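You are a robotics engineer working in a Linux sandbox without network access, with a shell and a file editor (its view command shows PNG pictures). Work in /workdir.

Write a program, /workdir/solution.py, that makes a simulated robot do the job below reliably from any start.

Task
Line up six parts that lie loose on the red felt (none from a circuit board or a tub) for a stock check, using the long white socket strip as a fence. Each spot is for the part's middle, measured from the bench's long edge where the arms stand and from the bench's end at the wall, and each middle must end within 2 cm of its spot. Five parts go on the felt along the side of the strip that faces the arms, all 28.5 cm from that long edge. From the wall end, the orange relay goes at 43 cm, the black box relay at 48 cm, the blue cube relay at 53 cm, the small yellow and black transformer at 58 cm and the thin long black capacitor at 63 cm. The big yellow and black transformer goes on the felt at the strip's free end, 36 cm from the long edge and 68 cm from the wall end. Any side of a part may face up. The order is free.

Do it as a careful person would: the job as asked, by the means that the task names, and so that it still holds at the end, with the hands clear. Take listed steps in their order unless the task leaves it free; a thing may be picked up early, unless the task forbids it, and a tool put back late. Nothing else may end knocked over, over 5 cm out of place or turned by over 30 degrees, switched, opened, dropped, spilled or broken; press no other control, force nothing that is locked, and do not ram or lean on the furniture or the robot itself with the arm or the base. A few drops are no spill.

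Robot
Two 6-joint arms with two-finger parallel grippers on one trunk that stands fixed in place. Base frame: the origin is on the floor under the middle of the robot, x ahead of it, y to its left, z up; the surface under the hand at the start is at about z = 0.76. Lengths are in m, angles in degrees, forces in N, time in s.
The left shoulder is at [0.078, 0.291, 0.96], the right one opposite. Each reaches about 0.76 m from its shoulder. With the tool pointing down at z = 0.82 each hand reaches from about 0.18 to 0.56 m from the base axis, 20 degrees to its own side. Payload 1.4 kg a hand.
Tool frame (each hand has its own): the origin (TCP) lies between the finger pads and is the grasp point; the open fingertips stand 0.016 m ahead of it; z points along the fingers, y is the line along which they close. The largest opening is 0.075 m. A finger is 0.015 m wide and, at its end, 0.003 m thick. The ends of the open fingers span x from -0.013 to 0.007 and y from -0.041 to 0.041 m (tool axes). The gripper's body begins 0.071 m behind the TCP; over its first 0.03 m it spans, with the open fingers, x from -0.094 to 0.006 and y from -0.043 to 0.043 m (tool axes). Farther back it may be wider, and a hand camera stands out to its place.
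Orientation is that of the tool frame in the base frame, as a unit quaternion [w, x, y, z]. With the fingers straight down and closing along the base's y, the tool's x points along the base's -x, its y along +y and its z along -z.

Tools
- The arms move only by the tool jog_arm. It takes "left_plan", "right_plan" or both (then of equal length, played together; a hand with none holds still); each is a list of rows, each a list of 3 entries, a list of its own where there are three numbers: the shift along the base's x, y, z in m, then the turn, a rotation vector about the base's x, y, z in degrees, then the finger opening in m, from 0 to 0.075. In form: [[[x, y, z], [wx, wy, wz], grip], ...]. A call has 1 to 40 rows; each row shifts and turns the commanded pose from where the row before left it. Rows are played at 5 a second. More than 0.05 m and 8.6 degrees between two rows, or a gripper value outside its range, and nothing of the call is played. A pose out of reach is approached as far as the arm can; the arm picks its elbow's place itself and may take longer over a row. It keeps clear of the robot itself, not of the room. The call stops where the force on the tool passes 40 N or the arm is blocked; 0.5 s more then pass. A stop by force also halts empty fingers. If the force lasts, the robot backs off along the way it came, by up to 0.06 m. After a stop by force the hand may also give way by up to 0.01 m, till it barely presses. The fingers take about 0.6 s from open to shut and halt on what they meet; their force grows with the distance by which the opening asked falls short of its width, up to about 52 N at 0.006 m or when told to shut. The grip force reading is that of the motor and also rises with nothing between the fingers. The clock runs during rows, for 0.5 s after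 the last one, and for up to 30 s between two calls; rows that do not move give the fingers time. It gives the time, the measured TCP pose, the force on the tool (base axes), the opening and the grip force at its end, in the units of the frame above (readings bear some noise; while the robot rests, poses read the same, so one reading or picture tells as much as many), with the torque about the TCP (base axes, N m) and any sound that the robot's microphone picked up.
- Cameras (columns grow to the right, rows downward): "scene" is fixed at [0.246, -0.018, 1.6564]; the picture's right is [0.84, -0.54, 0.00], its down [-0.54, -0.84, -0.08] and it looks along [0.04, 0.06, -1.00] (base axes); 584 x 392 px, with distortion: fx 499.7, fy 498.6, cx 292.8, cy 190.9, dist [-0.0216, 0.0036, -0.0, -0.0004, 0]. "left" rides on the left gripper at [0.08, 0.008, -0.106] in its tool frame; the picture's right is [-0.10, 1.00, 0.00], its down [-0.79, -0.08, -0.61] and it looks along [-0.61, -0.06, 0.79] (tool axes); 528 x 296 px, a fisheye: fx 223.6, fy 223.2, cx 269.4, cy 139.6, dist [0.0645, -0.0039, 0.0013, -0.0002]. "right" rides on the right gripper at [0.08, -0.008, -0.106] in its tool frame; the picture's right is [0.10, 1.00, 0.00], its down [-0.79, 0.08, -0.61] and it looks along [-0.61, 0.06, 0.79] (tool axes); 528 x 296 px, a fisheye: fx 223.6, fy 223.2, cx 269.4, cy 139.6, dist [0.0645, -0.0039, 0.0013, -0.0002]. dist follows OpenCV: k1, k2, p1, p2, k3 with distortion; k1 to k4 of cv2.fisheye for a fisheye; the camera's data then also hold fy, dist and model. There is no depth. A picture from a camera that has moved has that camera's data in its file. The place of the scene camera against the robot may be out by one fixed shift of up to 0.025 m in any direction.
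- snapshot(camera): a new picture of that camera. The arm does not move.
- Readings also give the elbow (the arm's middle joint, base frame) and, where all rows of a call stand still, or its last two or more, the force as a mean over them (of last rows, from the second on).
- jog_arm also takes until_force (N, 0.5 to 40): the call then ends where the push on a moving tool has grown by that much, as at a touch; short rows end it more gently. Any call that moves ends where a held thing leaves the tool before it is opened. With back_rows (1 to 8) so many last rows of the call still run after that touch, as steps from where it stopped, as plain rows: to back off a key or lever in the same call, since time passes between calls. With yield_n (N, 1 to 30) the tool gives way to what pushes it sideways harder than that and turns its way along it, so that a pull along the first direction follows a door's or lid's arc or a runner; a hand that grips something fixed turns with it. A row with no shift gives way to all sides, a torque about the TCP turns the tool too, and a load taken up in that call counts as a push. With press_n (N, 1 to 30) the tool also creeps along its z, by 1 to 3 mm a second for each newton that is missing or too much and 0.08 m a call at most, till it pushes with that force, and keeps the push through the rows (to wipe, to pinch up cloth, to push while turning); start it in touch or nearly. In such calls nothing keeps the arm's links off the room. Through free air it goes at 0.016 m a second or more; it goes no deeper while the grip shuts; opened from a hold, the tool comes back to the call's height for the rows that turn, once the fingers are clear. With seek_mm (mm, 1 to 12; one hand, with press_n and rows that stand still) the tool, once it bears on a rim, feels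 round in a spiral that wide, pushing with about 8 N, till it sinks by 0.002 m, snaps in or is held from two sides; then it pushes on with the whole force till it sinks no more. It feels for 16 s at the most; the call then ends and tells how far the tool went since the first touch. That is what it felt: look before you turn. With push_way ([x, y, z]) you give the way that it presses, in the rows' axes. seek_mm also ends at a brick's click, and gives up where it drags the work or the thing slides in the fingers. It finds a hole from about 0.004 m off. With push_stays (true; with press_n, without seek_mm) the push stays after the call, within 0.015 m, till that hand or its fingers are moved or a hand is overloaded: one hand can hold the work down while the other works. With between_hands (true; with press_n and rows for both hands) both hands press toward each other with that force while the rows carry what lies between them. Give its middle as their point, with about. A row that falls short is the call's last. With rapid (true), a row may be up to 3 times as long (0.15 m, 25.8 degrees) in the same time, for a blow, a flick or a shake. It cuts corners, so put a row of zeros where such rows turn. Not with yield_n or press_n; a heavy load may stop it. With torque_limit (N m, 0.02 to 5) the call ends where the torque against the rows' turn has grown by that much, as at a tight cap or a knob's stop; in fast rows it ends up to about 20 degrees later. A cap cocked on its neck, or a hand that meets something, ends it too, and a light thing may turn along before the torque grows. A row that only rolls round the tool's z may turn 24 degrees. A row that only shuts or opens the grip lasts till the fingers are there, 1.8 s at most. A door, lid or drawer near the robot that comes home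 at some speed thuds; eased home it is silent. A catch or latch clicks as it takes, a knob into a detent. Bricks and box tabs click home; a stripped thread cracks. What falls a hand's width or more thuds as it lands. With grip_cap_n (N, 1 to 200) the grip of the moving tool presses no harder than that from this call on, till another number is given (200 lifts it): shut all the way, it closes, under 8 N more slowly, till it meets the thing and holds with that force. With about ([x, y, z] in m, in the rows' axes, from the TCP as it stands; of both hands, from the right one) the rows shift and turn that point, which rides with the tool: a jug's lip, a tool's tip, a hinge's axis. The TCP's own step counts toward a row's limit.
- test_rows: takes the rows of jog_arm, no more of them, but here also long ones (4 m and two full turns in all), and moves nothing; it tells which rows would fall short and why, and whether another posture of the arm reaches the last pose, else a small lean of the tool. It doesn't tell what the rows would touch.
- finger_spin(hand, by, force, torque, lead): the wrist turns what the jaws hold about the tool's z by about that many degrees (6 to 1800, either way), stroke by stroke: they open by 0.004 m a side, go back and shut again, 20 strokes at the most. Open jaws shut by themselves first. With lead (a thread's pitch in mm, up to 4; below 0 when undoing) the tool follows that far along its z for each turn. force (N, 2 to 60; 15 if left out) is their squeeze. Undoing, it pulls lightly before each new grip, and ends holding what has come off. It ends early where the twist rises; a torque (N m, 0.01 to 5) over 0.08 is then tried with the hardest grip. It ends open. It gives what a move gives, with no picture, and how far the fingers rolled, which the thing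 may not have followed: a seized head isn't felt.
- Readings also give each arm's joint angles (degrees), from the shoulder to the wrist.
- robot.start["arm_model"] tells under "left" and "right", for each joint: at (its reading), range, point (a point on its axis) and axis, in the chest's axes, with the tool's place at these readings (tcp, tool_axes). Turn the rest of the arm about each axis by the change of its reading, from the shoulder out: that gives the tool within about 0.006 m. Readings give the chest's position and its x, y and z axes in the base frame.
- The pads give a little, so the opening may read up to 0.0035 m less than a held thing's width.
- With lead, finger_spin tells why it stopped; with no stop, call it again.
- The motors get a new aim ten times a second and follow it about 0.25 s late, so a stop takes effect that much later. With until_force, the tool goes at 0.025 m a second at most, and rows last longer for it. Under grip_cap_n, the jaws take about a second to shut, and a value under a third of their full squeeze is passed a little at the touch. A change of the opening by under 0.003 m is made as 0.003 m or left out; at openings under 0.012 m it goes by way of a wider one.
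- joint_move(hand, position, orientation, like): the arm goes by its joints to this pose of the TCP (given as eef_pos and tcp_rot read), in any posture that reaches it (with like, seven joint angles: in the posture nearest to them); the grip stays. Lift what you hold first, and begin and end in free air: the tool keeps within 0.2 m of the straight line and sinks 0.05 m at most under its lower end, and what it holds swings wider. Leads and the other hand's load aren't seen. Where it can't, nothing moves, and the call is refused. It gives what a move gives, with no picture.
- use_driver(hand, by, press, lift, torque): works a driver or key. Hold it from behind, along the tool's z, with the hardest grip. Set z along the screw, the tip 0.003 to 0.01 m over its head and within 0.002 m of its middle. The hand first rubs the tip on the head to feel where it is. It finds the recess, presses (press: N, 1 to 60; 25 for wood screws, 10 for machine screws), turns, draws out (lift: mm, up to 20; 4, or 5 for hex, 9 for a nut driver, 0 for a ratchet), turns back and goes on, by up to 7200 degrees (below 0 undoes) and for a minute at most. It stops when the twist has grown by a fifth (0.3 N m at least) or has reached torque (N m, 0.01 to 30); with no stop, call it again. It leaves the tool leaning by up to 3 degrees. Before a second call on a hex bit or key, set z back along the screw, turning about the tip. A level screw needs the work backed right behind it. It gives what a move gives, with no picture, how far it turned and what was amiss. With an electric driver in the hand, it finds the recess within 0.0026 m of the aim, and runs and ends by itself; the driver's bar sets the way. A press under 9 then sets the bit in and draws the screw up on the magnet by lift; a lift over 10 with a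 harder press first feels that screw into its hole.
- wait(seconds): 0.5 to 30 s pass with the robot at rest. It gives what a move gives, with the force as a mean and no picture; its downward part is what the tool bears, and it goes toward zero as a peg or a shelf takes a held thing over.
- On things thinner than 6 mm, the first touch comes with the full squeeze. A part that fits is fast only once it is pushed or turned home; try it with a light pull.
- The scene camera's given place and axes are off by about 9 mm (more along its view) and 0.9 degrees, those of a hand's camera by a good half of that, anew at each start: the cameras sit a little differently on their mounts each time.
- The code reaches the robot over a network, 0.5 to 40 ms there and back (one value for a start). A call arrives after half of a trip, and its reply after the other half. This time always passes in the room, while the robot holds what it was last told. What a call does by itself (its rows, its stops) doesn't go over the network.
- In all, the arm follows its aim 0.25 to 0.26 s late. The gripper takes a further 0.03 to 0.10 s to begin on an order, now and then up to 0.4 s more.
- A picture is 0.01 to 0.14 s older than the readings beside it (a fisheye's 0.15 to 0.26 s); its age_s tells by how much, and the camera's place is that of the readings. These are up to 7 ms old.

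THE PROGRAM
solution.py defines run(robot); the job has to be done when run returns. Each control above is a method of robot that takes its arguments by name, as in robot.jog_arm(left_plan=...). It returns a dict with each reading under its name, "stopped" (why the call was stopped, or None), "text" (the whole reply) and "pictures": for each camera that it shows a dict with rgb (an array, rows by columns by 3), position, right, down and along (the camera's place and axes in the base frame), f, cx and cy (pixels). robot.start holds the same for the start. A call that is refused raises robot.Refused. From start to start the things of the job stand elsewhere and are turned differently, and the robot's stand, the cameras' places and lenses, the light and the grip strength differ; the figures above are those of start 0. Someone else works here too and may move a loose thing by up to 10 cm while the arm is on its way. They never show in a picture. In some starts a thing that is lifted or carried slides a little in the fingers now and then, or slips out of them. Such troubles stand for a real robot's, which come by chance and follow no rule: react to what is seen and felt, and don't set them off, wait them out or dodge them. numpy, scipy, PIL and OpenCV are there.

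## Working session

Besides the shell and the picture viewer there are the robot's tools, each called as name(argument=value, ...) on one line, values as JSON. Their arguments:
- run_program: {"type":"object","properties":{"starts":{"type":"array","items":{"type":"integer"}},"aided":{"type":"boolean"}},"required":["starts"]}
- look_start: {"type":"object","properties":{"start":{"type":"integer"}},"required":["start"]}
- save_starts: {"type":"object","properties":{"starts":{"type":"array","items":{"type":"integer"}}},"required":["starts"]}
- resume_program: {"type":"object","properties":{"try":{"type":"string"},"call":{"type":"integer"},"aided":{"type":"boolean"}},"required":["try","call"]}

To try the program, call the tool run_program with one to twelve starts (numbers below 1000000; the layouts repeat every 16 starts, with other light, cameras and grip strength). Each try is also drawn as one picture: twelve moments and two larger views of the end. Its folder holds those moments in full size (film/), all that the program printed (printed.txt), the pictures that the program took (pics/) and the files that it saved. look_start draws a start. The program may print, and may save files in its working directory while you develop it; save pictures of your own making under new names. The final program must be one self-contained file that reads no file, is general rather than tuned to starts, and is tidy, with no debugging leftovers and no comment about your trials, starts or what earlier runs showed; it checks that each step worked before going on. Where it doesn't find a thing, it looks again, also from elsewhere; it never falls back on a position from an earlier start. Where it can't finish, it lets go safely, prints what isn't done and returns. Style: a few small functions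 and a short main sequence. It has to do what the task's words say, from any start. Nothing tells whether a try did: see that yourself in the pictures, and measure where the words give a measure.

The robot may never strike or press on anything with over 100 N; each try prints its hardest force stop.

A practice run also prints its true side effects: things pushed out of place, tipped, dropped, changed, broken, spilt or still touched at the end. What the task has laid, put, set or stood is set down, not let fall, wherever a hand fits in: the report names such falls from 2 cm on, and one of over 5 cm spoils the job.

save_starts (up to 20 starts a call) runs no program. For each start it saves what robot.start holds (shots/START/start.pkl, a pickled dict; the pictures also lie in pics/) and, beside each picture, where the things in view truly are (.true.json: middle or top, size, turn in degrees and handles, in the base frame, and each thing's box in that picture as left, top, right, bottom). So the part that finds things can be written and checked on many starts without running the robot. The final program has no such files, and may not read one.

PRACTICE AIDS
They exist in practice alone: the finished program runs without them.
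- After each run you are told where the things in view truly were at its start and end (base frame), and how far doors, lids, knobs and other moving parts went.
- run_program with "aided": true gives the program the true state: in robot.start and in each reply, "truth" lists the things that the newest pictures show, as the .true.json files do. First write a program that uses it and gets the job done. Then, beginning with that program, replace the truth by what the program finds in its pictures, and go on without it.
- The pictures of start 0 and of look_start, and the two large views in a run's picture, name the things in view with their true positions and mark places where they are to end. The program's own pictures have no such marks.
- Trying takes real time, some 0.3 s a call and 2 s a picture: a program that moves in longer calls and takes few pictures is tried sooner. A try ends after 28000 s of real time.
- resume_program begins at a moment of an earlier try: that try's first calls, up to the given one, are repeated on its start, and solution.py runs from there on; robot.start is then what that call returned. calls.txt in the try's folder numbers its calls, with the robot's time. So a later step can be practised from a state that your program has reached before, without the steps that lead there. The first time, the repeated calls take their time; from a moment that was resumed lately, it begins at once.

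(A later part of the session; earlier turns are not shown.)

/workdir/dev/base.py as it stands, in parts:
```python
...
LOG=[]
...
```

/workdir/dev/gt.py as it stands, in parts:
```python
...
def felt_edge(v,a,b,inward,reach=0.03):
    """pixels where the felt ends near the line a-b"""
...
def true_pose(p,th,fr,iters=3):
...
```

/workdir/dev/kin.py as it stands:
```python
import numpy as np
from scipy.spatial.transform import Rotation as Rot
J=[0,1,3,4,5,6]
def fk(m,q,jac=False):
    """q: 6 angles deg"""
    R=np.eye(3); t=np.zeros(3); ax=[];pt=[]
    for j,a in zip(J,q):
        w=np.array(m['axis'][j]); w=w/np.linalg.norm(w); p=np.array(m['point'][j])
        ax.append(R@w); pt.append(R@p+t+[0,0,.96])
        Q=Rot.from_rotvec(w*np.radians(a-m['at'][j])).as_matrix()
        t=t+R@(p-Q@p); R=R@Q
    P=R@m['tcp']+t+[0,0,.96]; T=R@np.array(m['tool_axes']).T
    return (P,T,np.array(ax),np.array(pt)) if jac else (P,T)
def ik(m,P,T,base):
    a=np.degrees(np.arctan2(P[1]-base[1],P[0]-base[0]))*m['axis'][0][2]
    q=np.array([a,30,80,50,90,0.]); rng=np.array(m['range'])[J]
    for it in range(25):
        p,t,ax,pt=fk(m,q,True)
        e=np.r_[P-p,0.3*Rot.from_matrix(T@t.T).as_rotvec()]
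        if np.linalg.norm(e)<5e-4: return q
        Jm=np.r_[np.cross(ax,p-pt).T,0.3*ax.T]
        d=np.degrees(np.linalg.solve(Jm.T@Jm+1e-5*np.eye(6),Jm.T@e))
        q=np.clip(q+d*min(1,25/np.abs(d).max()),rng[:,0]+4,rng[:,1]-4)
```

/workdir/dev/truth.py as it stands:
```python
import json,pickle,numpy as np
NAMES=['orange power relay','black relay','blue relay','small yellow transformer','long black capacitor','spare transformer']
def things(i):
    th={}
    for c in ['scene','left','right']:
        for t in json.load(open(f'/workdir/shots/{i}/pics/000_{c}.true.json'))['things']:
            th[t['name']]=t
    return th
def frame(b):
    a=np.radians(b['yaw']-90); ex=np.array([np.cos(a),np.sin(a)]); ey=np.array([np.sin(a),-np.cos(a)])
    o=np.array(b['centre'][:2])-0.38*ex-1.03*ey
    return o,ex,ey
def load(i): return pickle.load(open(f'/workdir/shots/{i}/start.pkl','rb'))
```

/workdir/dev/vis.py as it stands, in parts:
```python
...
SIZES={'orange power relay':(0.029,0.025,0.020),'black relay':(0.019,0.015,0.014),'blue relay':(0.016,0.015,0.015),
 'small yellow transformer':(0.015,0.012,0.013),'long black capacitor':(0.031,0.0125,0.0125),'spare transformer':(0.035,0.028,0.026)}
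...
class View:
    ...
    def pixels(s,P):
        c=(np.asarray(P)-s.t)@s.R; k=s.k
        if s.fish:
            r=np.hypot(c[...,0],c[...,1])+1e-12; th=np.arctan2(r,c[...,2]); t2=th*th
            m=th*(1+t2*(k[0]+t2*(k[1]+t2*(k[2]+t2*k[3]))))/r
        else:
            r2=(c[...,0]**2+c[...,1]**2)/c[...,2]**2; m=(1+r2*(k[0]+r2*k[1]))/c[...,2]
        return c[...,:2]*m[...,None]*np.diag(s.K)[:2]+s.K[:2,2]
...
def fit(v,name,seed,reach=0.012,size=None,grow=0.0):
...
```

run_program(starts=[4,5,12,7], aided=true)

```text
start 4: the program ran to its end; ended at 94 s after 91 calls; force stops 0; side effects: none; picture: runs/005_start4/film.png
truly, at the start (base frame, m): orange power relay middle [0.324, 0.127, 0.77], turned -108.0 degrees; repair bench middle [0.62, -0.39, 0.745], turned 90.0 degrees; blue relay middle [0.324, 0.046, 0.767], turned -139.0 degrees; small yellow transformer middle [0.429, 0.043, 0.767], turned -2.0 degrees; black relay middle [0.44, 0.16, 0.767], turned 90.0 degrees; long black capacitor middle [0.4, 0.02, 0.766], turned -180.0 degrees; spare transformer middle [0.567, -0.053, 0.775], turned 18.0 degrees; blue disc varistor middle [0.373, -0.184, 0.77], turned 90.0 degrees; yellow box capacitor middle [0.398, -0.18, 0.77], turned 90.0 degrees; blue box capacitor middle [0.437, -0.168, 0.77], turned 90.0 degrees; brown can capacitor middle [0.38, -0.212, 0.77], turned 90.0 degrees; yellow taped choke middle [0.404, -0.21, 0.77], turned 90.0 degrees; green power supply board middle [0.42, -0.22, 0.769], turned 90.0 degrees; bench mains switch middle [0.6, 0.301, 0.797], turned to -12.0 degrees (shut -12.0, open 12.0); soldering iron plug middle [0.608, 0.04, 0.804], turned 90.0 degrees; solder wire reel middle [0.598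, -0.237, 0.774], turned 70.0 degrees
truly, at the end (base frame, m): orange power relay middle [0.324, 0.127, 0.77], turned -108.0 degrees; repair bench middle [0.62, -0.39, 0.745], turned 90.0 degrees; blue relay middle [0.324, 0.046, 0.767], turned -139.0 degrees; small yellow transformer middle [0.429, 0.043, 0.767], turned -2.0 degrees; black relay middle [0.44, 0.16, 0.767], turned 90.0 degrees; long black capacitor middle [0.4, 0.02, 0.766], turned -180.0 degrees; spare transformer middle [0.567, -0.053, 0.775], turned 18.0 degrees; cross screwdriver middle [0.28, -0.4, 0.775], turned 90.0 degrees; brown can capacitor middle [0.38, -0.212, 0.77], turned 90.0 degrees; yellow taped choke middle [0.404, -0.21, 0.77], turned 90.0 degrees; green power supply board middle [0.42, -0.22, 0.769], turned 90.0 degrees; blue disc varistor middle [0.373, -0.184, 0.77], turned 90.0 degrees; yellow box capacitor middle [0.398, -0.18, 0.77], turned 90.0 degrees; black flux brush middle [0.52, -0.378, 0.764], turned 93.0 degrees; blue box capacitor middle [0.437, -0.168, 0.77], turned 90.0 degrees; fume fan middle [0.355, -0.7, 0.959], turned 90.0 degrees
truly, parts that move: bench mains switch turns from -12 (shut) to 12 (open) degrees: -12 at the start, -12 to -12 on the way, -12 at the end; fume fan vanes turns from 0 (shut) to 180 (open) degrees: -0 at the start, -0 to -0 on the way, -0 at the end; bottom right parts cabinet drawer slides from 0 (shut) to 125 (open) mm: 0 at the start, 0 to 0 on the way, 0 at the end; third right parts cabinet drawer slides from 0 (shut) to 125 (open) mm: 0 at the start, 0 to 0 on the way, 0 at the end; second right parts cabinet drawer slides from 0 (shut) to 125 (open) mm: 0 at the start, 0 to 0 on the way, 0 at the end
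ht t52.7 cmd [ 0.365  -0.1315  1.03  ] err mm [-2.   0.2  1.4] rot [-0.2 -0.6 -0. ] F [-0.3, 0.2, 1.1] None [] 2.1s
 right t54.9 cmd [ 0.2929 -0.0183  1.03  ] err mm [-0.6 -0.   1.4] rot [ 0.4  0.1 -0.1] F [0.8, -0.7, -0.1] None [] 1.6s
 right t56.9 cmd [ 0.3474 -0.0854  1.03  ] err mm [-0.9  0.9 -3.2] rot [-0.2  0.3 -0.2] F [-2.4, -1.1, -2.1] None [] 1.9s
 right t59.2 cmd [0.352  0.0245 0.97  ] err mm [-0.1 -1.   4. ] rot [ 0.6 -0.1  0. ] F [-5.1, -6.0, -2.9] None [] 2.2s
 right t61.9 cmd [ 0.4175 -0.056   0.97  ] err mm [-0.1  1.7 -3.7] rot [-0.4  0.3 -0.2] F [2.6, 2.0, 0.2] None [] 2.9s
 right t63.8 cmd [ 0.4185 -0.0474  0.97  ] err mm [ 0.5 -0.4  3.4] rot [ 0.4 -0.1 -0.1] F [-3.0, -3.1, -1.1] None [] 1.4s
 right t65.1 cmd [0.3747 0.0217 0.97  ] err mm [-0.1 -0.   3.4] rot [0.7 0.1 0.2] F [-4.8, -5.9, -3.6] None [] 1.3s
 right t66.7 cmd [0.3312 0.0714 0.92  ] err mm [ 1.1 -0.2 -2.5] rot [-0.3  0.4 -0.1] F [3.9, 5.9, 1.9] None [] 1.7s
 right t69.1 cmd [ 0.4081 -0.0468  0.92  ] err mm [-0.3  1.7 -4.5] rot [-0.3  0.5 -0.2] F [3.5, 3.1, 0.6] None [] 1.9s
 right t70.7 cmd [ 0.4055 -0.0384  0.92  ] err mm [-1.6  1.8 -3.7] rot [-0.2  0.6  0.4] F [3.3, 2.6, 1.3] None [] 1.5s
 right t72.3 cmd [ 0.3793 -0.0132  0.92  ] err mm [ 0.7  0.4 -3.5] rot [-0.2  0.6  0.4] F [2.5, 2.5, 0.4] None [] 1.8s
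 right t74.8 cmd [0.3739 0.1037 0.87  ] err mm [ 2.1 -1.1  4. ] rot [ 0.1 -0.3 -0.8] F [-4.9, -6.1, -0.4] None [] 2.0s
 right t77.8 cmd [0.276  0.0035 0.87  ] err mm [ 0.9  0.9 -2.3] rot [-0.   0.3  0. ] F [1.4, 4.9, 0.2] None [] 2.7s
 right t78.9 cmd [0.2899 0.0217 0.87  ] err mm [-0.6  0.4  1.1] rot [0.3 0.1 0.2] F [-0.8, -3.8, -0.4] None [] 1.0s
 right t80.6 cmd [0.3927 0.0209 0.87  ] err mm [-1.  -0.2  3.3] rot [ 0.4 -0.7 -0.3] F [-7.0, -7.2, -0.7] None [] 1.7s
 right t83.1 cmd [0.4474 0.0933 0.84  ] err mm [ -4.6  -4.5 -11.8] rot [-1.6  1.4 -0.5] F [2.2, 2.7, -0.9] None [] 2.3s
 right t84.7 cmd [0.3406 0.0685 0.84  ] err mm [-3.5 -4.5 -8.4] rot [-0.2  0.5  0.5] F [-2.4, -5.0, -2.7] None [] 1.7s
 right t86.4 cmd [0.4137 0.0285 0.84  ] err mm [-1.2  0.9  3.3] rot [ 0.3 -0.5 -0.2] F [-1.7, -2.7, 1.1] None [] 1.3s
 right t88.0 cmd [ 0.4264 -0.028   0.84  ] err mm [-1.7  2.2 -4.4] rot [-0.3  0.8  0.5] F [4.3, 3.5, -0.8] None [] 1.3s
 right t90.7 cmd [ 0.4264 -0.028   0.97  ] err mm [ -2.2   1.3 -16.3] rot [ 2.2 -4.3 12.8] F [-0.2, 0.4, 0.9] None [] 2.3s
 right t93.8 cmd [ 0.2855 -0.3821  0.98  ] err mm [  1.9  -0.8 -21.1] rot [ 1.3 -3.7 12.2] F [5.1, 0.2, 1.0] None [] 2.0s

start 5: the program ran to its end; ended at 90 s after 91 calls; force stops 0; side effects: none; picture: runs/005_start5/film.png
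truly, at the start (base frame, m): orange power relay middle [0.341, 0.112, 0.77], turned -13.0 degrees; repair bench middle [0.57, -0.44, 0.745], turned 90.0 degrees; blue relay middle [0.255, -0.014, 0.767], turned 109.0 degrees; small yellow transformer middle [0.414, 0.028, 0.767], turned -27.0 degrees; black relay middle [0.39, 0.11, 0.767], turned 90.0 degrees; long black capacitor middle [0.35, -0.03, 0.766], turned -180.0 degrees; spare transformer middle [0.543, -0.116, 0.775], turned -3.0 degrees; yellow box capacitor middle [0.348, -0.23, 0.77], turned 90.0 degrees; blue box capacitor middle [0.387, -0.218, 0.77], turned 90.0 degrees; brown can capacitor middle [0.33, -0.262, 0.77], turned 90.0 degrees; yellow taped choke middle [0.354, -0.26, 0.77], turned 90.0 degrees; green power supply board middle [0.37, -0.27, 0.769], turned 90.0 degrees; soldering iron plug middle [0.558, -0.01, 0.804], turned 90.0 degrees; bench mains switch middle [0.55, 0.251, 0.797], turned to -12.0 degrees (shut -12.0, open 12.0); solder wire reel middle [0.548, -0.287, 0.774], turned 70.0 degrees; cross screwdriver middle [0.23, -0.45, 0.775], turned 90.0 degrees
truly, at the end (base frame, m): orange power relay middle [0.341, 0.112, 0.77], turned -13.0 degrees; repair bench middle [0.57, -0.44, 0.745], turned 90.0 degrees; blue relay middle [0.255, -0.014, 0.767], turned 109.0 degrees; small yellow transformer middle [0.414, 0.028, 0.767], turned -27.0 degrees; black relay middle [0.39, 0.11, 0.767], turned 90.0 degrees; long black capacitor middle [0.35, -0.03, 0.766], turned -180.0 degrees; spare transformer middle [0.543, -0.116, 0.775], turned -3.0 degrees; cross screwdriver middle [0.23, -0.45, 0.775], turned 90.0 degrees; brown can capacitor middle [0.33, -0.262, 0.77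], turned 90.0 degrees; yellow taped choke middle [0.354, -0.26, 0.77], turned 90.0 degrees; green power supply board middle [0.37, -0.27, 0.769], turned 90.0 degrees; yellow box capacitor middle [0.348, -0.23, 0.77], turned 90.0 degrees; blue box capacitor middle [0.387, -0.218, 0.77], turned 90.0 degrees; black flux brush middle [0.47, -0.428, 0.764], turned 93.0 degrees; bench mains switch middle [0.55, 0.251, 0.797], turned to -12.0 degrees (shut -12.0, open 12.0); solder wire reel middle [0.548, -0.287, 0.774], turned 70.0 degrees
truly, parts that move: bench mains switch turns from -12 (shut) to 12 (open) degrees: -12 at the start, -12 to -12 on the way, -12 at the end; bottom right parts cabinet drawer slides from 0 (shut) to 125 (open) mm: 0 at the start, 0 to 0 on the way, 0 at the end; third right parts cabinet drawer slides from 0 (shut) to 125 (open) mm: 0 at the start, 0 to 0 on the way, 0 at the end; second right parts cabinet drawer slides from 0 (shut) to 125 (open) mm: 0 at the start, 0 to 0 on the way, 0 at the end; bottom third parts cabinet drawer slides from 0 (shut) to 125 (open) mm: 0 at the start, 0 to 0 on the way, 0 at the end; third third parts cabinet drawer slides from 0 (shut) to 125 (open) mm: 0 at the start, 0 to 0 on the way, 0 at the end
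 2.1s
 right t48.9 cmd [ 0.3356 -0.0766  1.03  ] err mm [-1.4 -1.9  1.7] rot [-0.1 -0.3  0.2] F [-3.2, -2.6, -2.3] None [] 1.3s
 right t50.0 cmd [ 0.3085 -0.0347  1.03  ] err mm [-1.7 -0.9  0.9] rot [ 0.3 -0.   0.1] F [-3.0, -4.4, -3.1] None [] 1.1s
 right t51.9 cmd [ 0.3136 -0.1811  1.03  ] err mm [ 2.2  1.1 -1.2] rot [-0.2 -0.2 -0.5] F [3.4, 1.8, 1.4] None [] 1.5s
 right t55.0 cmd [ 0.2829 -0.0036  0.97  ] err mm [-0.9 -1.5  1.4] rot [0.  0.  0.1] F [1.6, 0.1, 0.8] None [] 2.8s
 right t56.2 cmd [0.3252 0.021  0.97  ] err mm [-1.6  0.3  2.8] rot [ 0.5 -0.7 -0.2] F [-2.6, -0.7, -0.7] None [] 1.0s
 right t57.4 cmd [ 0.3202 -0.0302  0.97  ] err mm [ 0.4  0.3 -5.3] rot [-0.7  0.3 -0. ] F [4.5, 3.1, 1.2] None [] 1.3s
 right t58.5 cmd [ 0.2948 -0.0313  0.97  ] err mm [-0.3  0.2 -3.6] rot [-0.4  0.5 -0.4] F [4.5, 4.6, 0.6] None [] 1.2s
 right t62.1 cmd [ 0.3016 -0.0665  0.92  ] err mm [-0.8 -0.3 -3.2] rot [-0.4  0.3 -0.6] F [1.5, 3.6, 0.8] None [] 4.3s
 right t63.1 cmd [ 0.3037 -0.0869  0.92  ] err mm [-2.8  1.5 -3.2] rot [-0.   0.6 -0. ] F [0.2, 0.9, -1.0] None [] 0.9s
 right t65.2 cmd [0.3059 0.0082 0.92  ] err mm [-0.7 -1.1  1.4] rot [ 0.3 -0.1  0.1] F [-6.5, -6.8, -2.1] None [] 1.9s
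 right t66.4 cmd [ 0.2973 -0.0175  0.92  ] err mm [-1.2  0.8 -3.5] rot [-0.3  0.4  0.4] F [3.8, 4.4, 1.5] None [] 1.3s
 right t68.2 cmd [0.3603 0.0773 0.87  ] err mm [ 0.4 -1.9  3.3] rot [ 0.2 -0.6 -0.8] F [-4.7, -6.8, -1.1] None [] 1.9s
 right t70.1 cmd [0.3809 0.0313 0.87  ] err mm [-1.6  0.7  2.2] rot [ 0.4 -0.5 -0.5] F [-2.0, -1.8, -0.9] None [] 1.6s
 right t73.9 cmd [0.3334 0.0275 0.87  ] err mm [-2.1 -1.4  1. ] rot [ 0.3 -0.   0.4] F [-3.3, -4.5, -0.4] None [] 4.5s
 right t76.6 cmd [0.2809 0.0769 0.87  ] err mm [-0.5 -2.2 -5.3] rot [-0.7  0.1 -0.7] F [3.1, 3.5, -0.5] None [] 3.0s
 right t78.2 cmd [0.3861 0.0615 0.84  ] err mm [-0.6 -0.5  4. ] rot [ 0.5 -0.5 -0.5] F [-4.8, -4.1, -0.3] None [] 1.4s
 right t79.5 cmd [0.3818 0.0541 0.84  ] err mm [-2.  -0.8 -4.6] rot [-0.8  0.3 -0.3] F [3.6, 3.9, -0.2] None [] 1.5s
 right t82.3 cmd [0.2921 0.0074 0.84  ] err mm [-1.3 -2.  -5. ] rot [-0.3  0.4  0.3] F [2.9, 0.8, -1.0] None [] 2.1s
 right t84.0 cmd [0.328  0.0061 0.84  ] err mm [-1.7 -1.6 -3.9] rot [-0.6  0.4 -0.4] F [2.5, 3.9, -0.9] None [] 1.6s
 right t86.6 cmd [0.328  0.0061 0.97  ] err mm [-1.9 -1.   0.8] rot [ 0.  -0.6  0.7] F [1.2, 1.2, 0.5] None [] 2.2s
 right t89.9 cmd [ 0.2855 -0.3821  0.98  ] err mm [-1.7 -1.9 -1.2] rot [-0.7  0.  -0. ] F [-4.4, 1.4, -2.9] None [] 2.8s

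start 12: the program ran to its end; ended at 90 s after 91 calls; force stops 0; side effects: none; picture: runs/005_start12/film.png
truly, at the start (base frame, m): orange power relay middle [0.321, 0.098, 0.77], turned 2.0 degrees; repair bench middle [0.57, -0.44, 0.745], turned 90.0 degrees; blue relay middle [0.247, 0.028, 0.767], turned -25.0 degrees; small yellow transformer middle [0.401, 0.02, 0.767], turned 140.0 degrees; black relay middle [0.39, 0.11, 0.767], turned 90.0 degrees; long black capacitor middle [0.35, -0.03, 0.766], turned -180.0 degrees; spare transformer middle [0.49, -0.106, 0.775], turned -51.0 degrees; blue disc varistor middle [0.323, -0.234, 0.77], turned 90.0 degrees; yellow box capacitor middle [0.348, -0.23, 0.77], turned 90.0 degrees; blue box capacitor middle [0.387, -0.218, 0.77], turned 90.0 degrees; brown can capacitor middle [0.33, -0.262, 0.77], turned 90.0 degrees; yellow taped choke middle [0.354, -0.26, 0.77], turned 90.0 degrees; green power supply board middle [0.37, -0.27, 0.769], turned 90.0 degrees; soldering iron plug middle [0.558, -0.01, 0.804], turned 90.0 degrees; bench mains switch middle [0.55, 0.251, 0.797], turned to -12.0 degrees (shut -12.0, open 12.0); solder wire reel middle [0.548, -0.287, 0.774], turned 70.0 degrees
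truly, at the end (base frame, m): orange power relay middle [0.321, 0.098, 0.77], turned 2.0 degrees; repair bench middle [0.57, -0.44, 0.745], turned 90.0 degrees; blue relay middle [0.247, 0.028, 0.767], turned -25.0 degrees; small yellow transformer middle [0.401, 0.02, 0.767], turned 140.0 degrees; black relay middle [0.39, 0.11, 0.767], turned 90.0 degrees; long black capacitor middle [0.35, -0.03, 0.766], turned -180.0 degrees; spare transformer middle [0.49, -0.106, 0.775], turned -51.0 degrees; cross screwdriver middle [0.23, -0.45, 0.775], turned 90.0 degrees; brown can capacitor middle [0.33, -0.262, 0.77], turned 90.0 degrees; yellow taped choke middle [0.354, -0.26, 0.77], turned 90.0 degrees; green power supply board middle [0.37, -0.27, 0.769], turned 90.0 degrees; blue disc varistor middle [0.323, -0.234, 0.77], turned 90.0 degrees; yellow box capacitor middle [0.348, -0.23, 0.77], turned 90.0 degrees; black flux brush middle [0.469, -0.428, 0.764], turned 93.0 degrees; blue box capacitor middle [0.387, -0.218, 0.77], turned 90.0 degrees; bench mains switch middle [0.55, 0.251, 0.797], turned to -12.0 degrees (shut -12.0, open 12.0)
truly, parts that move: bench mains switch turns from -12 (shut) to 12 (open) degrees: -12 at the start, -12 to -12 on the way, -12 at the end; bottom right parts cabinet drawer slides from 0 (shut) to 125 (open) mm: 0 at the start, 0 to 0 on the way, 0 at the end; third right parts cabinet drawer slides from 0 (shut) to 125 (open) mm: 0 at the start, 0 to 0 on the way, 0 at the end; second right parts cabinet drawer slides from 0 (shut) to 125 (open) mm: 0 at the start, 0 to 0 on the way, 0 at the end; top right parts cabinet drawer slides from 0 (shut) to 125 (open) mm: 0 at the start, 0 to 0 on the way, 0 at the end; bottom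 third parts cabinet drawer slides from 0 (shut) to 125 (open) mm: 0 at the start, 0 to 0 on the way, 0 at the end
None [] 2.2s
 right t48.8 cmd [ 0.3356 -0.0766  1.03  ] err mm [-1.5 -4.2  0.1] rot [-0.5  0.1 -0.1] F [-2.3, -2.4, -1.2] None [] 1.1s
 right t49.9 cmd [ 0.3085 -0.0347  1.03  ] err mm [ 0.1 -0.1  0. ] rot [0.2 0.1 0.1] F [-2.8, -3.9, -3.6] None [] 1.1s
 right t51.7 cmd [ 0.3136 -0.1811  1.03  ] err mm [1.5 0.7 0.4] rot [-0.2 -0.2 -0.1] F [3.6, 3.4, 2.3] None [] 1.4s
 right t54.9 cmd [ 0.2829 -0.0036  0.97  ] err mm [-1.1 -1.5  1.3] rot [ 0.2  0.1 -0.2] F [0.7, 0.3, -0.3] None [] 2.8s
 right t56.1 cmd [0.3252 0.021  0.97  ] err mm [-2.2 -1.1  2. ] rot [ 0.1 -0.4 -0.1] F [-3.1, -2.5, -0.7] None [] 1.0s
 right t57.2 cmd [ 0.3202 -0.0302  0.97  ] err mm [ 0.4  0.4 -3.1] rot [-0.5  0.1 -0.2] F [3.6, 3.5, 1.5] None [] 1.2s
 right t58.4 cmd [ 0.2948 -0.0313  0.97  ] err mm [ 0.2 -0.2 -2.3] rot [-0.   0.8 -0.6] F [3.3, 2.9, 0.6] None [] 1.3s
 right t62.0 cmd [ 0.3016 -0.0665  0.92  ] err mm [-0.1 -1.5 -1.8] rot [-0.6  0.1 -0.7] F [3.0, 2.1, 0.9] None [] 3.0s
 right t63.0 cmd [ 0.3037 -0.0869  0.92  ] err mm [-0.7  2.7 -4. ] rot [ 0.1  0.1 -0.1] F [2.4, 3.9, 0.5] None [] 1.1s
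 right t65.1 cmd [0.3059 0.0082 0.92  ] err mm [-0.9 -0.   1.1] rot [ 0.5 -0.  -0.2] F [-4.2, -6.5, -1.9] None [] 1.9s
 right t66.3 cmd [ 0.2973 -0.0175  0.92  ] err mm [-2.6  3.1 -3. ] rot [-0.3  0.5  0.3] F [2.9, 4.0, 0.0] None [] 1.1s
 right t68.0 cmd [0.3603 0.0773 0.87  ] err mm [-2.7 -2.9  0.4] rot [-0.4 -0.  -0.6] F [1.3, 0.9, 0.1] None [] 1.8s
 right t70.0 cmd [0.3809 0.0313 0.87  ] err mm [-3.4  0.1 -2.3] rot [-0.4  0.  -0.2] F [-2.8, -1.7, -2.3] None [] 1.9s
 right t73.7 cmd [0.3334 0.0275 0.87  ] err mm [-1.1 -0.8  1.9] rot [ 0.4  0.2 -0.1] F [0.4, -1.3, -0.6] None [] 3.9s
 right t76.5 cmd [0.2809 0.0769 0.87  ] err mm [-0.1 -3.3 -4.4] rot [-0.8  0.2 -0.5] F [1.1, 1.2, -1.2] None [] 2.6s
 right t78.0 cmd [0.3861 0.0615 0.84  ] err mm [-1.5 -1.6  2.1] rot [ 0.1 -0.2 -0.3] F [-4.3, -4.0, -0.7] None [] 1.6s
 right t79.5 cmd [0.3818 0.0541 0.84  ] err mm [-3.  -1.2 -6.1] rot [-0.8  0.4 -0.2] F [5.9, 5.6, -1.3] None [] 1.4s
 right t82.2 cmd [0.2921 0.0074 0.84  ] err mm [-1.7 -3.3 -6.3] rot [-0.1  0.7  0.2] F [0.6, 0.4, -2.4] None [] 2.5s
 right t84.0 cmd [0.328  0.0061 0.84  ] err mm [-2.5 -2.2 -4.4] rot [-0.7  0.3 -0.2] F [1.1, 3.8, -0.3] None [] 1.6s
 right t86.8 cmd [0.328  0.0061 0.97  ] err mm [-3.6 -1.8  1.6] rot [-0.2 -0.3  0.4] F [3.1, 3.2, 1.7] None [] 2.3s
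 right t90.1 cmd [ 0.2855 -0.3821  0.98  ] err mm [-2.3 -2.2  0. ] rot [-0.9  0.2 -0.2] F [-0.1, 1.2, -1.1] None [] 2.4s

start 7: the program ran to its end; ended at 54 s after 51 calls; force stops 0; side effects: none; picture: runs/005_start7/film.png
truly, at the start (base frame, m): orange power relay middle [0.573, -0.083, 0.77], turned -25.0 degrees; repair bench middle [0.304, -0.714, 0.745], turned 45.0 degrees; blue relay middle [0.448, -0.108, 0.767], turned 174.0 degrees; small yellow transformer middle [0.57, -0.243, 0.767], turned 67.0 degrees; black relay middle [0.566, -0.198, 0.767], turned 45.0 degrees; long black capacitor middle [0.438, -0.269, 0.766], turned 135.0 degrees; spare transformer middle [0.407, -0.321, 0.775], turned 12.0 degrees; blue box capacitor middle [0.332, -0.428, 0.77], turned 45.0 degrees; yellow box capacitor middle [0.295, -0.409, 0.77], turned 45.0 degrees; blue disc varistor middle [0.275, -0.394, 0.77], turned 45.0 degrees; yellow taped choke middle [0.278, -0.434, 0.77], turned 45.0 degrees; brown can capacitor middle [0.26, -0.419, 0.77], turned 45.0 degrees; green power supply board middle [0.283, -0.453, 0.769], turned 45.0 degrees; soldering iron plug middle [0.6, -0.402, 0.804], turned 45.0 degrees; solder wire reel middle [0.397, -0.591, 0.774], turned 25.0 degrees; black flux brush middle [0.241, -0.635, 0.764], turned 48.0 degrees
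truly, at the end (base frame, m): orange power relay middle [0.573, -0.083, 0.77], turned -25.0 degrees; repair bench middle [0.304, -0.714, 0.745], turned 45.0 degrees; blue relay middle [0.448, -0.108, 0.767], turned 174.0 degrees; small yellow transformer middle [0.57, -0.243, 0.767], turned 67.0 degrees; black relay middle [0.566, -0.198, 0.767], turned 45.0 degrees; long black capacitor middle [0.438, -0.269, 0.766], turned 135.0 degrees; spare transformer middle [0.407, -0.321, 0.775], turned 12.0 degrees; blue disc varistor middle [0.275, -0.394, 0.77], turned 45.0 degrees; yellow box capacitor middle [0.295, -0.409, 0.77], turned 45.0 degrees; brown can capacitor middle [0.26, -0.419, 0.77], turned 45.0 degrees; yellow taped choke middle [0.278, -0.434, 0.77], turned 45.0 degrees; blue box capacitor middle [0.332, -0.428, 0.77], turned 45.0 degrees; green power supply board middle [0.283, -0.453, 0.769], turned 45.0 degrees; solder wire reel middle [0.397, -0.591, 0.774], turned 25.0 degrees; black flux brush middle [0.241, -0.635, 0.764], turned 48.0 degrees; cross screwdriver middle [0.056, -0.481, 0.775], turned 45.0 degrees
truly, parts that move: bottom third parts cabinet drawer slides from 0 (shut) to 125 (open) mm: 0 at the start, 0 to 0 on the way, 0 at the end; third third parts cabinet drawer slides from 0 (shut) to 125 (open) mm: 0 at the start, 0 to 0 on the way, 0 at the end; bottom second parts cabinet drawer slides from 0 (shut) to 125 (open) mm: 0 at the start, 0 to 0 on the way, 0 at the end; bench mains switch turns from -12 (shut) to 12 (open) degrees: -12 at the start, -12 to -12 on the way, -12 at the end
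md [ 0.4069 -0.1896  1.03  ] err mm [-1.6  0.8  1. ] rot [ 0.3 -0.2  0.2] F [-5.2, -3.0, -3.6] None [] 1.5s
 right t16.0 cmd [ 0.321  -0.2121  1.03  ] err mm [ 1.   0.5 -1. ] rot [0.2 0.5 0. ] F [4.3, 2.2, 4.4] None [] 1.2s
 right t17.4 cmd [ 0.4071 -0.2349  1.03  ] err mm [-0.9  0.2  0.4] rot [-0.2 -0.4  0.1] F [-8.0, -1.0, -5.8] None [] 1.4s
 right t19.0 cmd [ 0.4223 -0.1662  0.97  ] err mm [-0.4  0.2  5. ] rot [ 0.5 -0.9  0.1] F [-0.1, -0.4, 2.2] None [] 1.2s
 right t20.4 cmd [ 0.3443 -0.1855  0.97  ] err mm [-0.1  0.6 -2.8] rot [0.1 0.6 0. ] F [4.6, 0.8, 2.5] None [] 1.4s
 right t21.5 cmd [ 0.3574 -0.2101  0.97  ] err mm [-0.7 -0.7 -1.1] rot [-0.1 -0.6  0.1] F [-4.2, -0.2, -1.0] None [] 1.1s
 right t22.6 cmd [ 0.399  -0.2512  0.97  ] err mm [-0.   1.5 -2.1] rot [ 0.3  0.4 -0. ] F [4.0, 2.0, 2.1] None [] 0.9s
 right t25.0 cmd [ 0.4312 -0.21    0.92  ] err mm [ 0.4 -1.2  2.1] rot [-0.2 -0.6 -0.3] F [-4.8, -2.2, -1.5] None [] 2.3s
 right t26.7 cmd [ 0.4624 -0.1941  0.92  ] err mm [ 0.5 -1.3 -3.9] rot [-0.4  0.4 -0.6] F [5.4, 2.0, 0.8] None [] 1.4s
 right t30.3 cmd [ 0.412 -0.142  0.92 ] err mm [ 1.5  0.4 -3.1] rot [ 0.3  0.2 -0. ] F [2.6, 0.3, -1.0] None [] 2.9s
 right t33.2 cmd [ 0.4347 -0.2671  0.92  ] err mm [-1.  -0.6  1.4] rot [-0.1 -0.2 -0.2] F [-4.7, 0.6, -0.6] None [] 2.9s
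 right t34.9 cmd [ 0.476  -0.1909  0.87  ] err mm [-1.4 -1.1  2.8] rot [ 0.4 -0.1  0.1] F [-3.5, -2.3, 0.1] None [] 1.7s
 right t37.7 cmd [ 0.4544 -0.2924  0.87  ] err mm [ 0.8  2.4 -3.9] rot [0.4 0.1 0.6] F [3.8, 0.5, -1.1] None [] 2.1s
 right t39.6 cmd [ 0.3439 -0.2168  0.87  ] err mm [-0.3  0.6 -1.1] rot [ 0.2  0.4 -0.5] F [3.8, 1.3, 0.3] None [] 2.0s
 right t41.8 cmd [ 0.4819 -0.2498  0.87  ] err mm [-0.4  0.3  2.5] rot [ 0.  -0.4 -0.3] F [-6.1, 0.4, -1.3] None [] 1.4s
 right t44.1 cmd [ 0.5479 -0.1977  0.84  ] err mm [ 1.2 -0.7  3.5] rot [ 0.1 -0.5  0.2] F [-8.3, -2.8, -0.3] None [] 2.5s
 right t45.4 cmd [ 0.4651 -0.2315  0.84  ] err mm [ 0.4 -0.7 -3.3] rot [0.2 0.8 0.3] F [4.1, 2.0, -0.6] None [] 0.9s
 right t46.6 cmd [ 0.5058 -0.2022  0.84  ] err mm [ 0.9 -2.7  3.9] rot [-0.1 -0.9 -0.7] F [-3.3, -2.0, 0.0] None [] 0.7s
 right t49.5 cmd [ 0.4439 -0.2733  0.84  ] err mm [-1.6 -0.8 -3.6] rot [-0.3  0.2 -0. ] F [-0.1, 1.1, -0.8] None [] 1.9s
 right t52.2 cmd [ 0.4439 -0.2733  0.97  ] err mm [0.2 1.6 0.7] rot [ 0.2 -0.7  0.3] F [-4.4, 0.0, -2.4] None [] 2.9s
 right t54.2 cmd [ 0.2855 -0.3821  0.98  ] err mm [ 0.8  0.2 -1.5] rot [ 0.2  0.4 -0. ] F [4.1, -1.5, 2.1] None [] 1.7s
```

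```bash
cd /workdir/dev; cat > t3.py <<'E'
"""gather observations for kinematic model study"""
from gt import *
from kin import *
from truth import *
import sys
np.set_printoptions(precision=1,suppress=True,linewidth=190)
def observe(v,th,fr,reach):
    o,ex,ey=fr; obs=[]
    for n in SIZES:
        c=np.array(th[n]['centre']); u=v.pixels(c)
        if not(8<u[0]<v.level.shape[1]-8 and 8<u[1]<v.level.shape[0]-8): continue
        f=fit(v,n,c,reach=reach)
        if f and f['ring']<0.05 and f['inside']>0.45: obs.append((n,v.rays(v.pixels(f['c']))[0],f['c'][2],np.linalg.norm(c-v.t)))
    lines=[]
    if (v.t[:2]-o)@ex>0.005 and len(e:=felt_edge(v,o+0.03*ey,o+1.1*ey,ex,0.02))>3: lines.append((0,v.rays(e)))
    if len(e:=felt_edge(v,o+0.03*ex,o+0.6*ex,ey,0.03))>3: lines.append((1,v.rays(e)))
    return obs,lines
def gather(run):
    i=int(run.split('start')[1]); LOG=pickle.load(open(f'../runs/{run}/log.pkl','rb')); th=things(i%16); fr=frame(th['repair bench'])
    out=[]
    for e in LOG:
        p=e['snap']['pictures'][e['cam']]
        v,x,cov,n,nl,r=true_pose(p,th,fr)
        obs,lines=observe(v,th,fr,0.008); v0=View(p)
        out.append(dict(cam=e['cam'],x=x,cov=cov,last=e['last'],R=v0.R,t=v0.t,obs=obs,lines=lines,r=r,cp=e['cp']))
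    pickle.dump((out,th,fr,load(i%16)['arm_model']),open(f'obs_{run}.pkl','wb'))
if __name__=='__main__':
    for r in sys.argv[1:]: gather(r)
E
export OMP_NUM_THREADS=1; (python3 t3.py 005_start4 005_start5 003_start0 &  python3 t3.py 005_start12 005_start7; wait)
cat > t4.py <<'E'
import pickle,sys
from kin import *
from scipy.optimize import least_squares
np.set_printoptions(precision=1,suppress=True,linewidth=190)
def basis(e,m,kind):
    s=e['cam']; q=np.array(e['last'][s+'_joint angles'])[J]; P,T,ax,pt=fk(m[s],q,True); t=e['t']
    jt=np.r_[ax.T,np.cross(ax,t-pt).T]   # 6x6 (rot,trans at camera)
    cols=[jt*np.radians(2.0)]
    cols.append(np.r_[T*np.radians(.5),np.zeros((3,3))]); cols.append(np.r_[np.zeros((3,3)),T*.004])
    masses=[(0.5*(pt[1]+pt[2]),.7,1),(0.5*(pt[2]+pt[3]),.6,2),(pt[3]*.5+pt[5]*.5,.5,3),(pt[5]*.6+P*.4,.8,5)]
    tau=np.array([sum(np.cross(c-pt[j],[0,0,-9.8*w])@ax[j] for c,w,k in masses if k>=j) for j in range(6)])
    if 'sag' in kind: cols.append(jt*tau*np.radians(.5))
    if 'sign' in kind: cols.append(jt*np.tanh(tau/.05)*np.radians(.5))
    if 'gain' in kind: cols.append(jt*np.radians(q-[30,30,80,50,90,0])*.02)
    if 'base' in kind: cols.append(np.r_[np.zeros((3,3)),np.eye(3)*.005]); cols.append(np.r_[np.eye(3),np.cross(np.eye(3),t-pt[0]).T]*np.radians(1))
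    if 'tool' in kind: cols.append(np.r_[T,np.cross(T.T,t-P).T]*np.radians(2))
    return np.hstack(cols)
def resid(e,x,th,fr,off):
    R=Rot.from_rotvec(x[:3]).as_matrix()@e['R']; t=e['t']+x[3:]; r=[]
    for n,ray,z,d in e['obs']:
        c=np.r_[np.array(th[n]['centre'][:2])+off[n],z]; w=(c-t)@R; w/=np.linalg.norm(w)
        r.append((w-ray)/(0.3/223+0.0004/d))
    for k,rays in e['lines']:
        nrm=np.cross(np.r_[fr[0],.76]-t,np.r_[fr[2-k],0]); nrm/=np.linalg.norm(nrm)
        r.append(rays[::4]@R.T@nrm*223/.5)
    return np.concatenate(r) if r else np.zeros(0)
if __name__=='__main__':
  for run in sys.argv[1:]:
    out,th,fr,m=pickle.load(open(f'obs_{run}.pkl','rb')); N=[n for n in th if any(o[0]==n for e in out for o in e['obs'])]
    for s in('left','right'):
      E=[e for e in out if e['cam']==s and e['r']<.6 and len(e['obs'])>=2]
      if len(E)<5: continue
      for kind in ['','sag','sign','gain','base','tool','sag base','sag sign gain base tool']:
        B=[basis(e,m,kind) for e in E]; n=B[0].shape[1]
        def res(p):
            off={k:p[n+2*i:n+2*i+2]*.001 for i,k in enumerate(N)}
            return np.concatenate([p]+[resid(e,b@p[:n],th,fr,off) for e,b in zip(E,B)])
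        S=least_squares(res,np.zeros(n+2*len(N)),loss='soft_l1'); r=res(S.x)[len(S.x):]
        print(run,s,len(E),'%-10s'%kind[:10],'cost %.0f'%S.cost,'rms %.2f'%np.sqrt(np.mean(r*r)),'off',S.x[:6]*2,'extra',S.x[12:min(n,18)])
E
python3 t4.py 005_start4 005_start5 005_start12
```

```text
005_start4 left 13            cost 228 rms 1.96 off [-1.5  4.3 -3.7  5.8  1.9 -0.6] extra []
005_start4 left 13 sag        cost 180 rms 1.65 off [-1.7  6.7 -3.8  7.1  1.5 -0.7] extra [-0.  -0.9 -0.6  2.9  0.1  0. ]
005_start4 left 13 sign       cost 213 rms 1.91 off [-1.4  3.9 -3.7  6.   1.8 -0.7] extra [ 0.   0.2 -0.2  0.3 -0.1  0.6]
005_start4 left 13 gain       cost 149 rms 1.32 off [-1.   4.2 -6.6  9.   2.1  0. ] extra [-1.5 -3.  -0.5 -1.6 -0.9 -0.3]
005_start4 left 13 base       cost 81 rms 0.85 off [0.4 0.4 0.4 6.3 2.  0.9] extra [ 5.  -0.3 -1.9  0.5 -0.9 -0.1]
005_start4 left 13 tool       cost 228 rms 1.96 off [-1.4  4.3 -3.7  5.8  1.9 -0.4] extra [0.2 0.2 0.1]
005_start4 left 13 sag base   cost 68 rms 0.75 off [ 0.2  2.3 -1.1  6.7  1.8  0.7] extra [ 0.  -0.3  0.1  2.2  1.5  0. ]
005_start4 left 13 sag sign g cost 63 rms 0.72 off [ 0.1  0.5 -0.5  7.2  1.7  0.4] extra [ 0.   0.3 -0.4  2.1  0.3  0. ]
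005_start4 right 21            cost 691 rms 5.70 off [ 1.  -0.4  0.9 -2.7  0.9 -0.9] extra []
005_start4 right 21 sag        cost 672 rms 5.70 off [ 0.8 -2.1  2.2 -3.   0.7 -1.1] extra [-0.   0.3 -0.3  0.5  1.4 -0. ]
005_start4 right 21 sign       cost 684 rms 5.67 off [ 1.1 -0.4  0.8 -2.7  1.  -0.9] extra [-0.  -0.1  0.1  0.2 -0.2 -0.6]
005_start4 right 21 gain       cost 667 rms 5.74 off [ 0.7 -1.2  1.2 -2.2  0.8 -1.1] extra [ 0.5  0.3 -0.2 -0.5 -0.2  0.3]
005_start4 right 21 base       cost 647 rms 5.84 off [ 0.2  0.4  0.5 -3.4  0.8 -1.5] extra [-2.1  0.1  0.5 -0.1 -0.5  0.1]
005_start4 right 21 tool       cost 689 rms 5.70 off [ 1.  -0.4  0.8 -2.7  0.9 -0.4] extra [-0.1 -0.7 -0.3]
005_start4 right 21 sag base   cost 645 rms 5.82 off [ 0.2 -0.7  1.3 -3.4  0.8 -1.5] extra [ 0.   0.1 -0.2  0.5  0.6 -0. ]
005_start4 right 21 sag sign g cost 580 rms 5.31 off [ 0.2 -9.7  9.4 -3.   0.8 -0.7] extra [ 0.   2.4 -3.5 -0.6  0.8 -0. ]
005_start5 left 21            cost 149 rms 0.93 off [ 0.   0.1  0.5 -0.4  1.5  2.4] extra []
005_start5 left 21 sag        cost 138 rms 0.88 off [ 0.  -0.7 -0.3 -0.4  1.5  2.4] extra [-0.   0.1  0.5  0.7  0.9  0. ]
005_start5 left 21 sign       cost 128 rms 0.84 off [-0.  -0.1  0.4 -0.4  1.4  2.4] extra [ 0.  -0.   0.   0.2  0.1  0.4]
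005_start5 left 21 gain       cost 137 rms 0.88 off [ 0.3 -0.   0.1  0.2  1.7  2.6] extra [-0.3 -0.4 -0.4 -0.6 -0.4 -0.1]
005_start5 left 21 base       cost 144 rms 0.91 off [ 0.2 -0.1  0.7 -0.4  1.5  2.6] extra [ 0.5 -0.1 -0.   0.  -0.2 -0.1]
005_start5 left 21 tool       cost 149 rms 0.93 off [ 0.   0.1  0.5 -0.4  1.5  0.9] extra [-0.1 -0.  -0.8]
005_start5 left 21 sag base   cost 127 rms 0.84 off [ 0.3 -1.7  0.6 -0.6  1.7  2.6] extra [0.  0.3 0.5 0.9 1.6 0. ]
005_start5 left 21 sag sign g cost 103 rms 0.74 off [ 0.4 -0.4  0.7 -0.3  1.7  1. ] extra [-0.  -0.1  0.2 -0.5 -0.4  0. ]
005_start5 right 14            cost 174 rms 1.24 off [-1.7  2.2 -0.2  2.4 -0.6  2.5] extra []
005_start5 right 14 sag        cost 152 rms 1.09 off [-1.6  2.1 -0.1  3.2 -0.6  2.6] extra [-0.   0.  -0.4  2.9 -1.3  0. ]
005_start5 right 14 sign       cost 148 rms 1.10 off [-1.5  2.2 -0.7  2.9 -0.4  2.7] extra [-0.   0.2 -0.1  0.3 -0.4  0.8]
005_start5 right 14 gain       cost 128 rms 0.99 off [-2.   2.  -1.7  4.7 -0.7  2.3] extra [ 0.2 -1.4 -1.2 -1.5 -0.1  0. ]
005_start5 right 14 base       cost 84 rms 0.75 off [-0.   1.   0.1  3.8 -1.2  4.2] extra [ 3.3 -1.4 -1.3 -0.1 -0.8 -0. ]
005_start5 right 14 tool       cost 173 rms 1.24 off [-1.7  2.2 -0.2  2.4 -0.6  0.8] extra [0.  0.1 0.9]
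005_start5 right 14 sag base   cost 77 rms 0.72 off [-0.1  1.3 -1.2  4.  -1.2  4. ] extra [ 0.  -0.1  0.3  1.1 -0.7  0. ]
005_start5 right 14 sag sign g cost 63 rms 0.61 off [-0.2  1.1  1.1  3.6 -1.2  1.5] extra [ 0.  -0.1 -0.4  1.  -0.4  0. ]
005_start12 left 20            cost 149 rms 0.93 off [-0.2  0.1  0.4 -0.5 -0.8 -3.4] extra []
005_start12 left 20 sag        cost 139 rms 0.89 off [-0.2 -0.3 -0.5 -0.5 -0.9 -3.5] extra [-0.   0.1  0.5  0.5  0.5  0. ]
005_start12 left 20 sign       cost 123 rms 0.84 off [-0.2  0.   0.2 -0.4 -1.  -3.5] extra [0.  0.  0.  0.2 0.  0.6]
005_start12 left 20 gain       cost 140 rms 0.91 off [ 0.   0.1  0.1 -0.1 -0.8 -3.2] extra [-0.3 -0.1 -0.1 -0.3 -0.2  0.2]
005_start12 left 20 base       cost 145 rms 0.92 off [ 0.1  0.2  0.6 -0.5 -0.8 -3.1] extra [ 0.5 -0.1 -0.1 -0.1 -0.3 -0. ]
005_start12 left 20 tool       cost 147 rms 0.93 off [-0.2  0.1  0.4 -0.5 -0.8 -2.3] extra [ 0.4 -0.1  0.5]
005_start12 left 20 sag base   cost 131 rms 0.85 off [ 0.1  0.2 -0.4 -0.8 -0.7 -3.2] extra [-0.   0.   0.6  1.2  2.6  0. ]
005_start12 left 20 sag sign g cost 99 rms 0.74 off [ 0.2  0.3 -0.5 -0.4 -0.7 -2.1] extra [-0.  -0.   0.5 -0.4  0.2  0. ]
005_start12 right 21            cost 359 rms 1.84 off [ 1.4 -0.5  1.1 -3.8 -0.4 -1.7] extra []
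005_start12 right 21 sag        cost 279 rms 1.52 off [ 1.2 -4.7  4.1 -4.3 -0.5 -1.7] extra [ 0.   0.6 -0.5  1.   4.8  0. ]
005_start12 right 21 sign       cost 340 rms 1.74 off [ 1.4 -0.9  1.4 -3.9 -0.5 -1.6] extra [-0.  -0.1  0.1  0.1  0.5  0.1]
005_start12 right 21 gain       cost 242 rms 1.33 off [ 0.7 -2.2  2.3 -3.8 -0.4 -1.8] extra [ 0.8  2.2  0.9  0.6 -0.7 -0.2]
005_start12 right 21 base       cost 157 rms 0.99 off [ 0.3  1.7  0.2 -4.8 -0.2 -2.3] extra [-3.5 -0.4  0.9  0.2 -1.   0.1]
005_start12 right 21 tool       cost 359 rms 1.84 off [ 1.4 -0.5  1.1 -3.8 -0.4 -0.7] extra [-0.1 -0.2 -0.5]
005_start12 right 21 sag base   cost 154 rms 0.98 off [ 0.2  0.7  0.6 -4.7 -0.2 -2.4] extra [-0.   0.1 -0.2  0.6 -0.1  0. ]
005_start12 right 21 sag sign g cost 152 rms 0.97 off [ 0.2  0.3  1.  -4.7 -0.2 -1.1] extra [ 0.   0.3 -0.3  0.4 -0.4  0. ]
```

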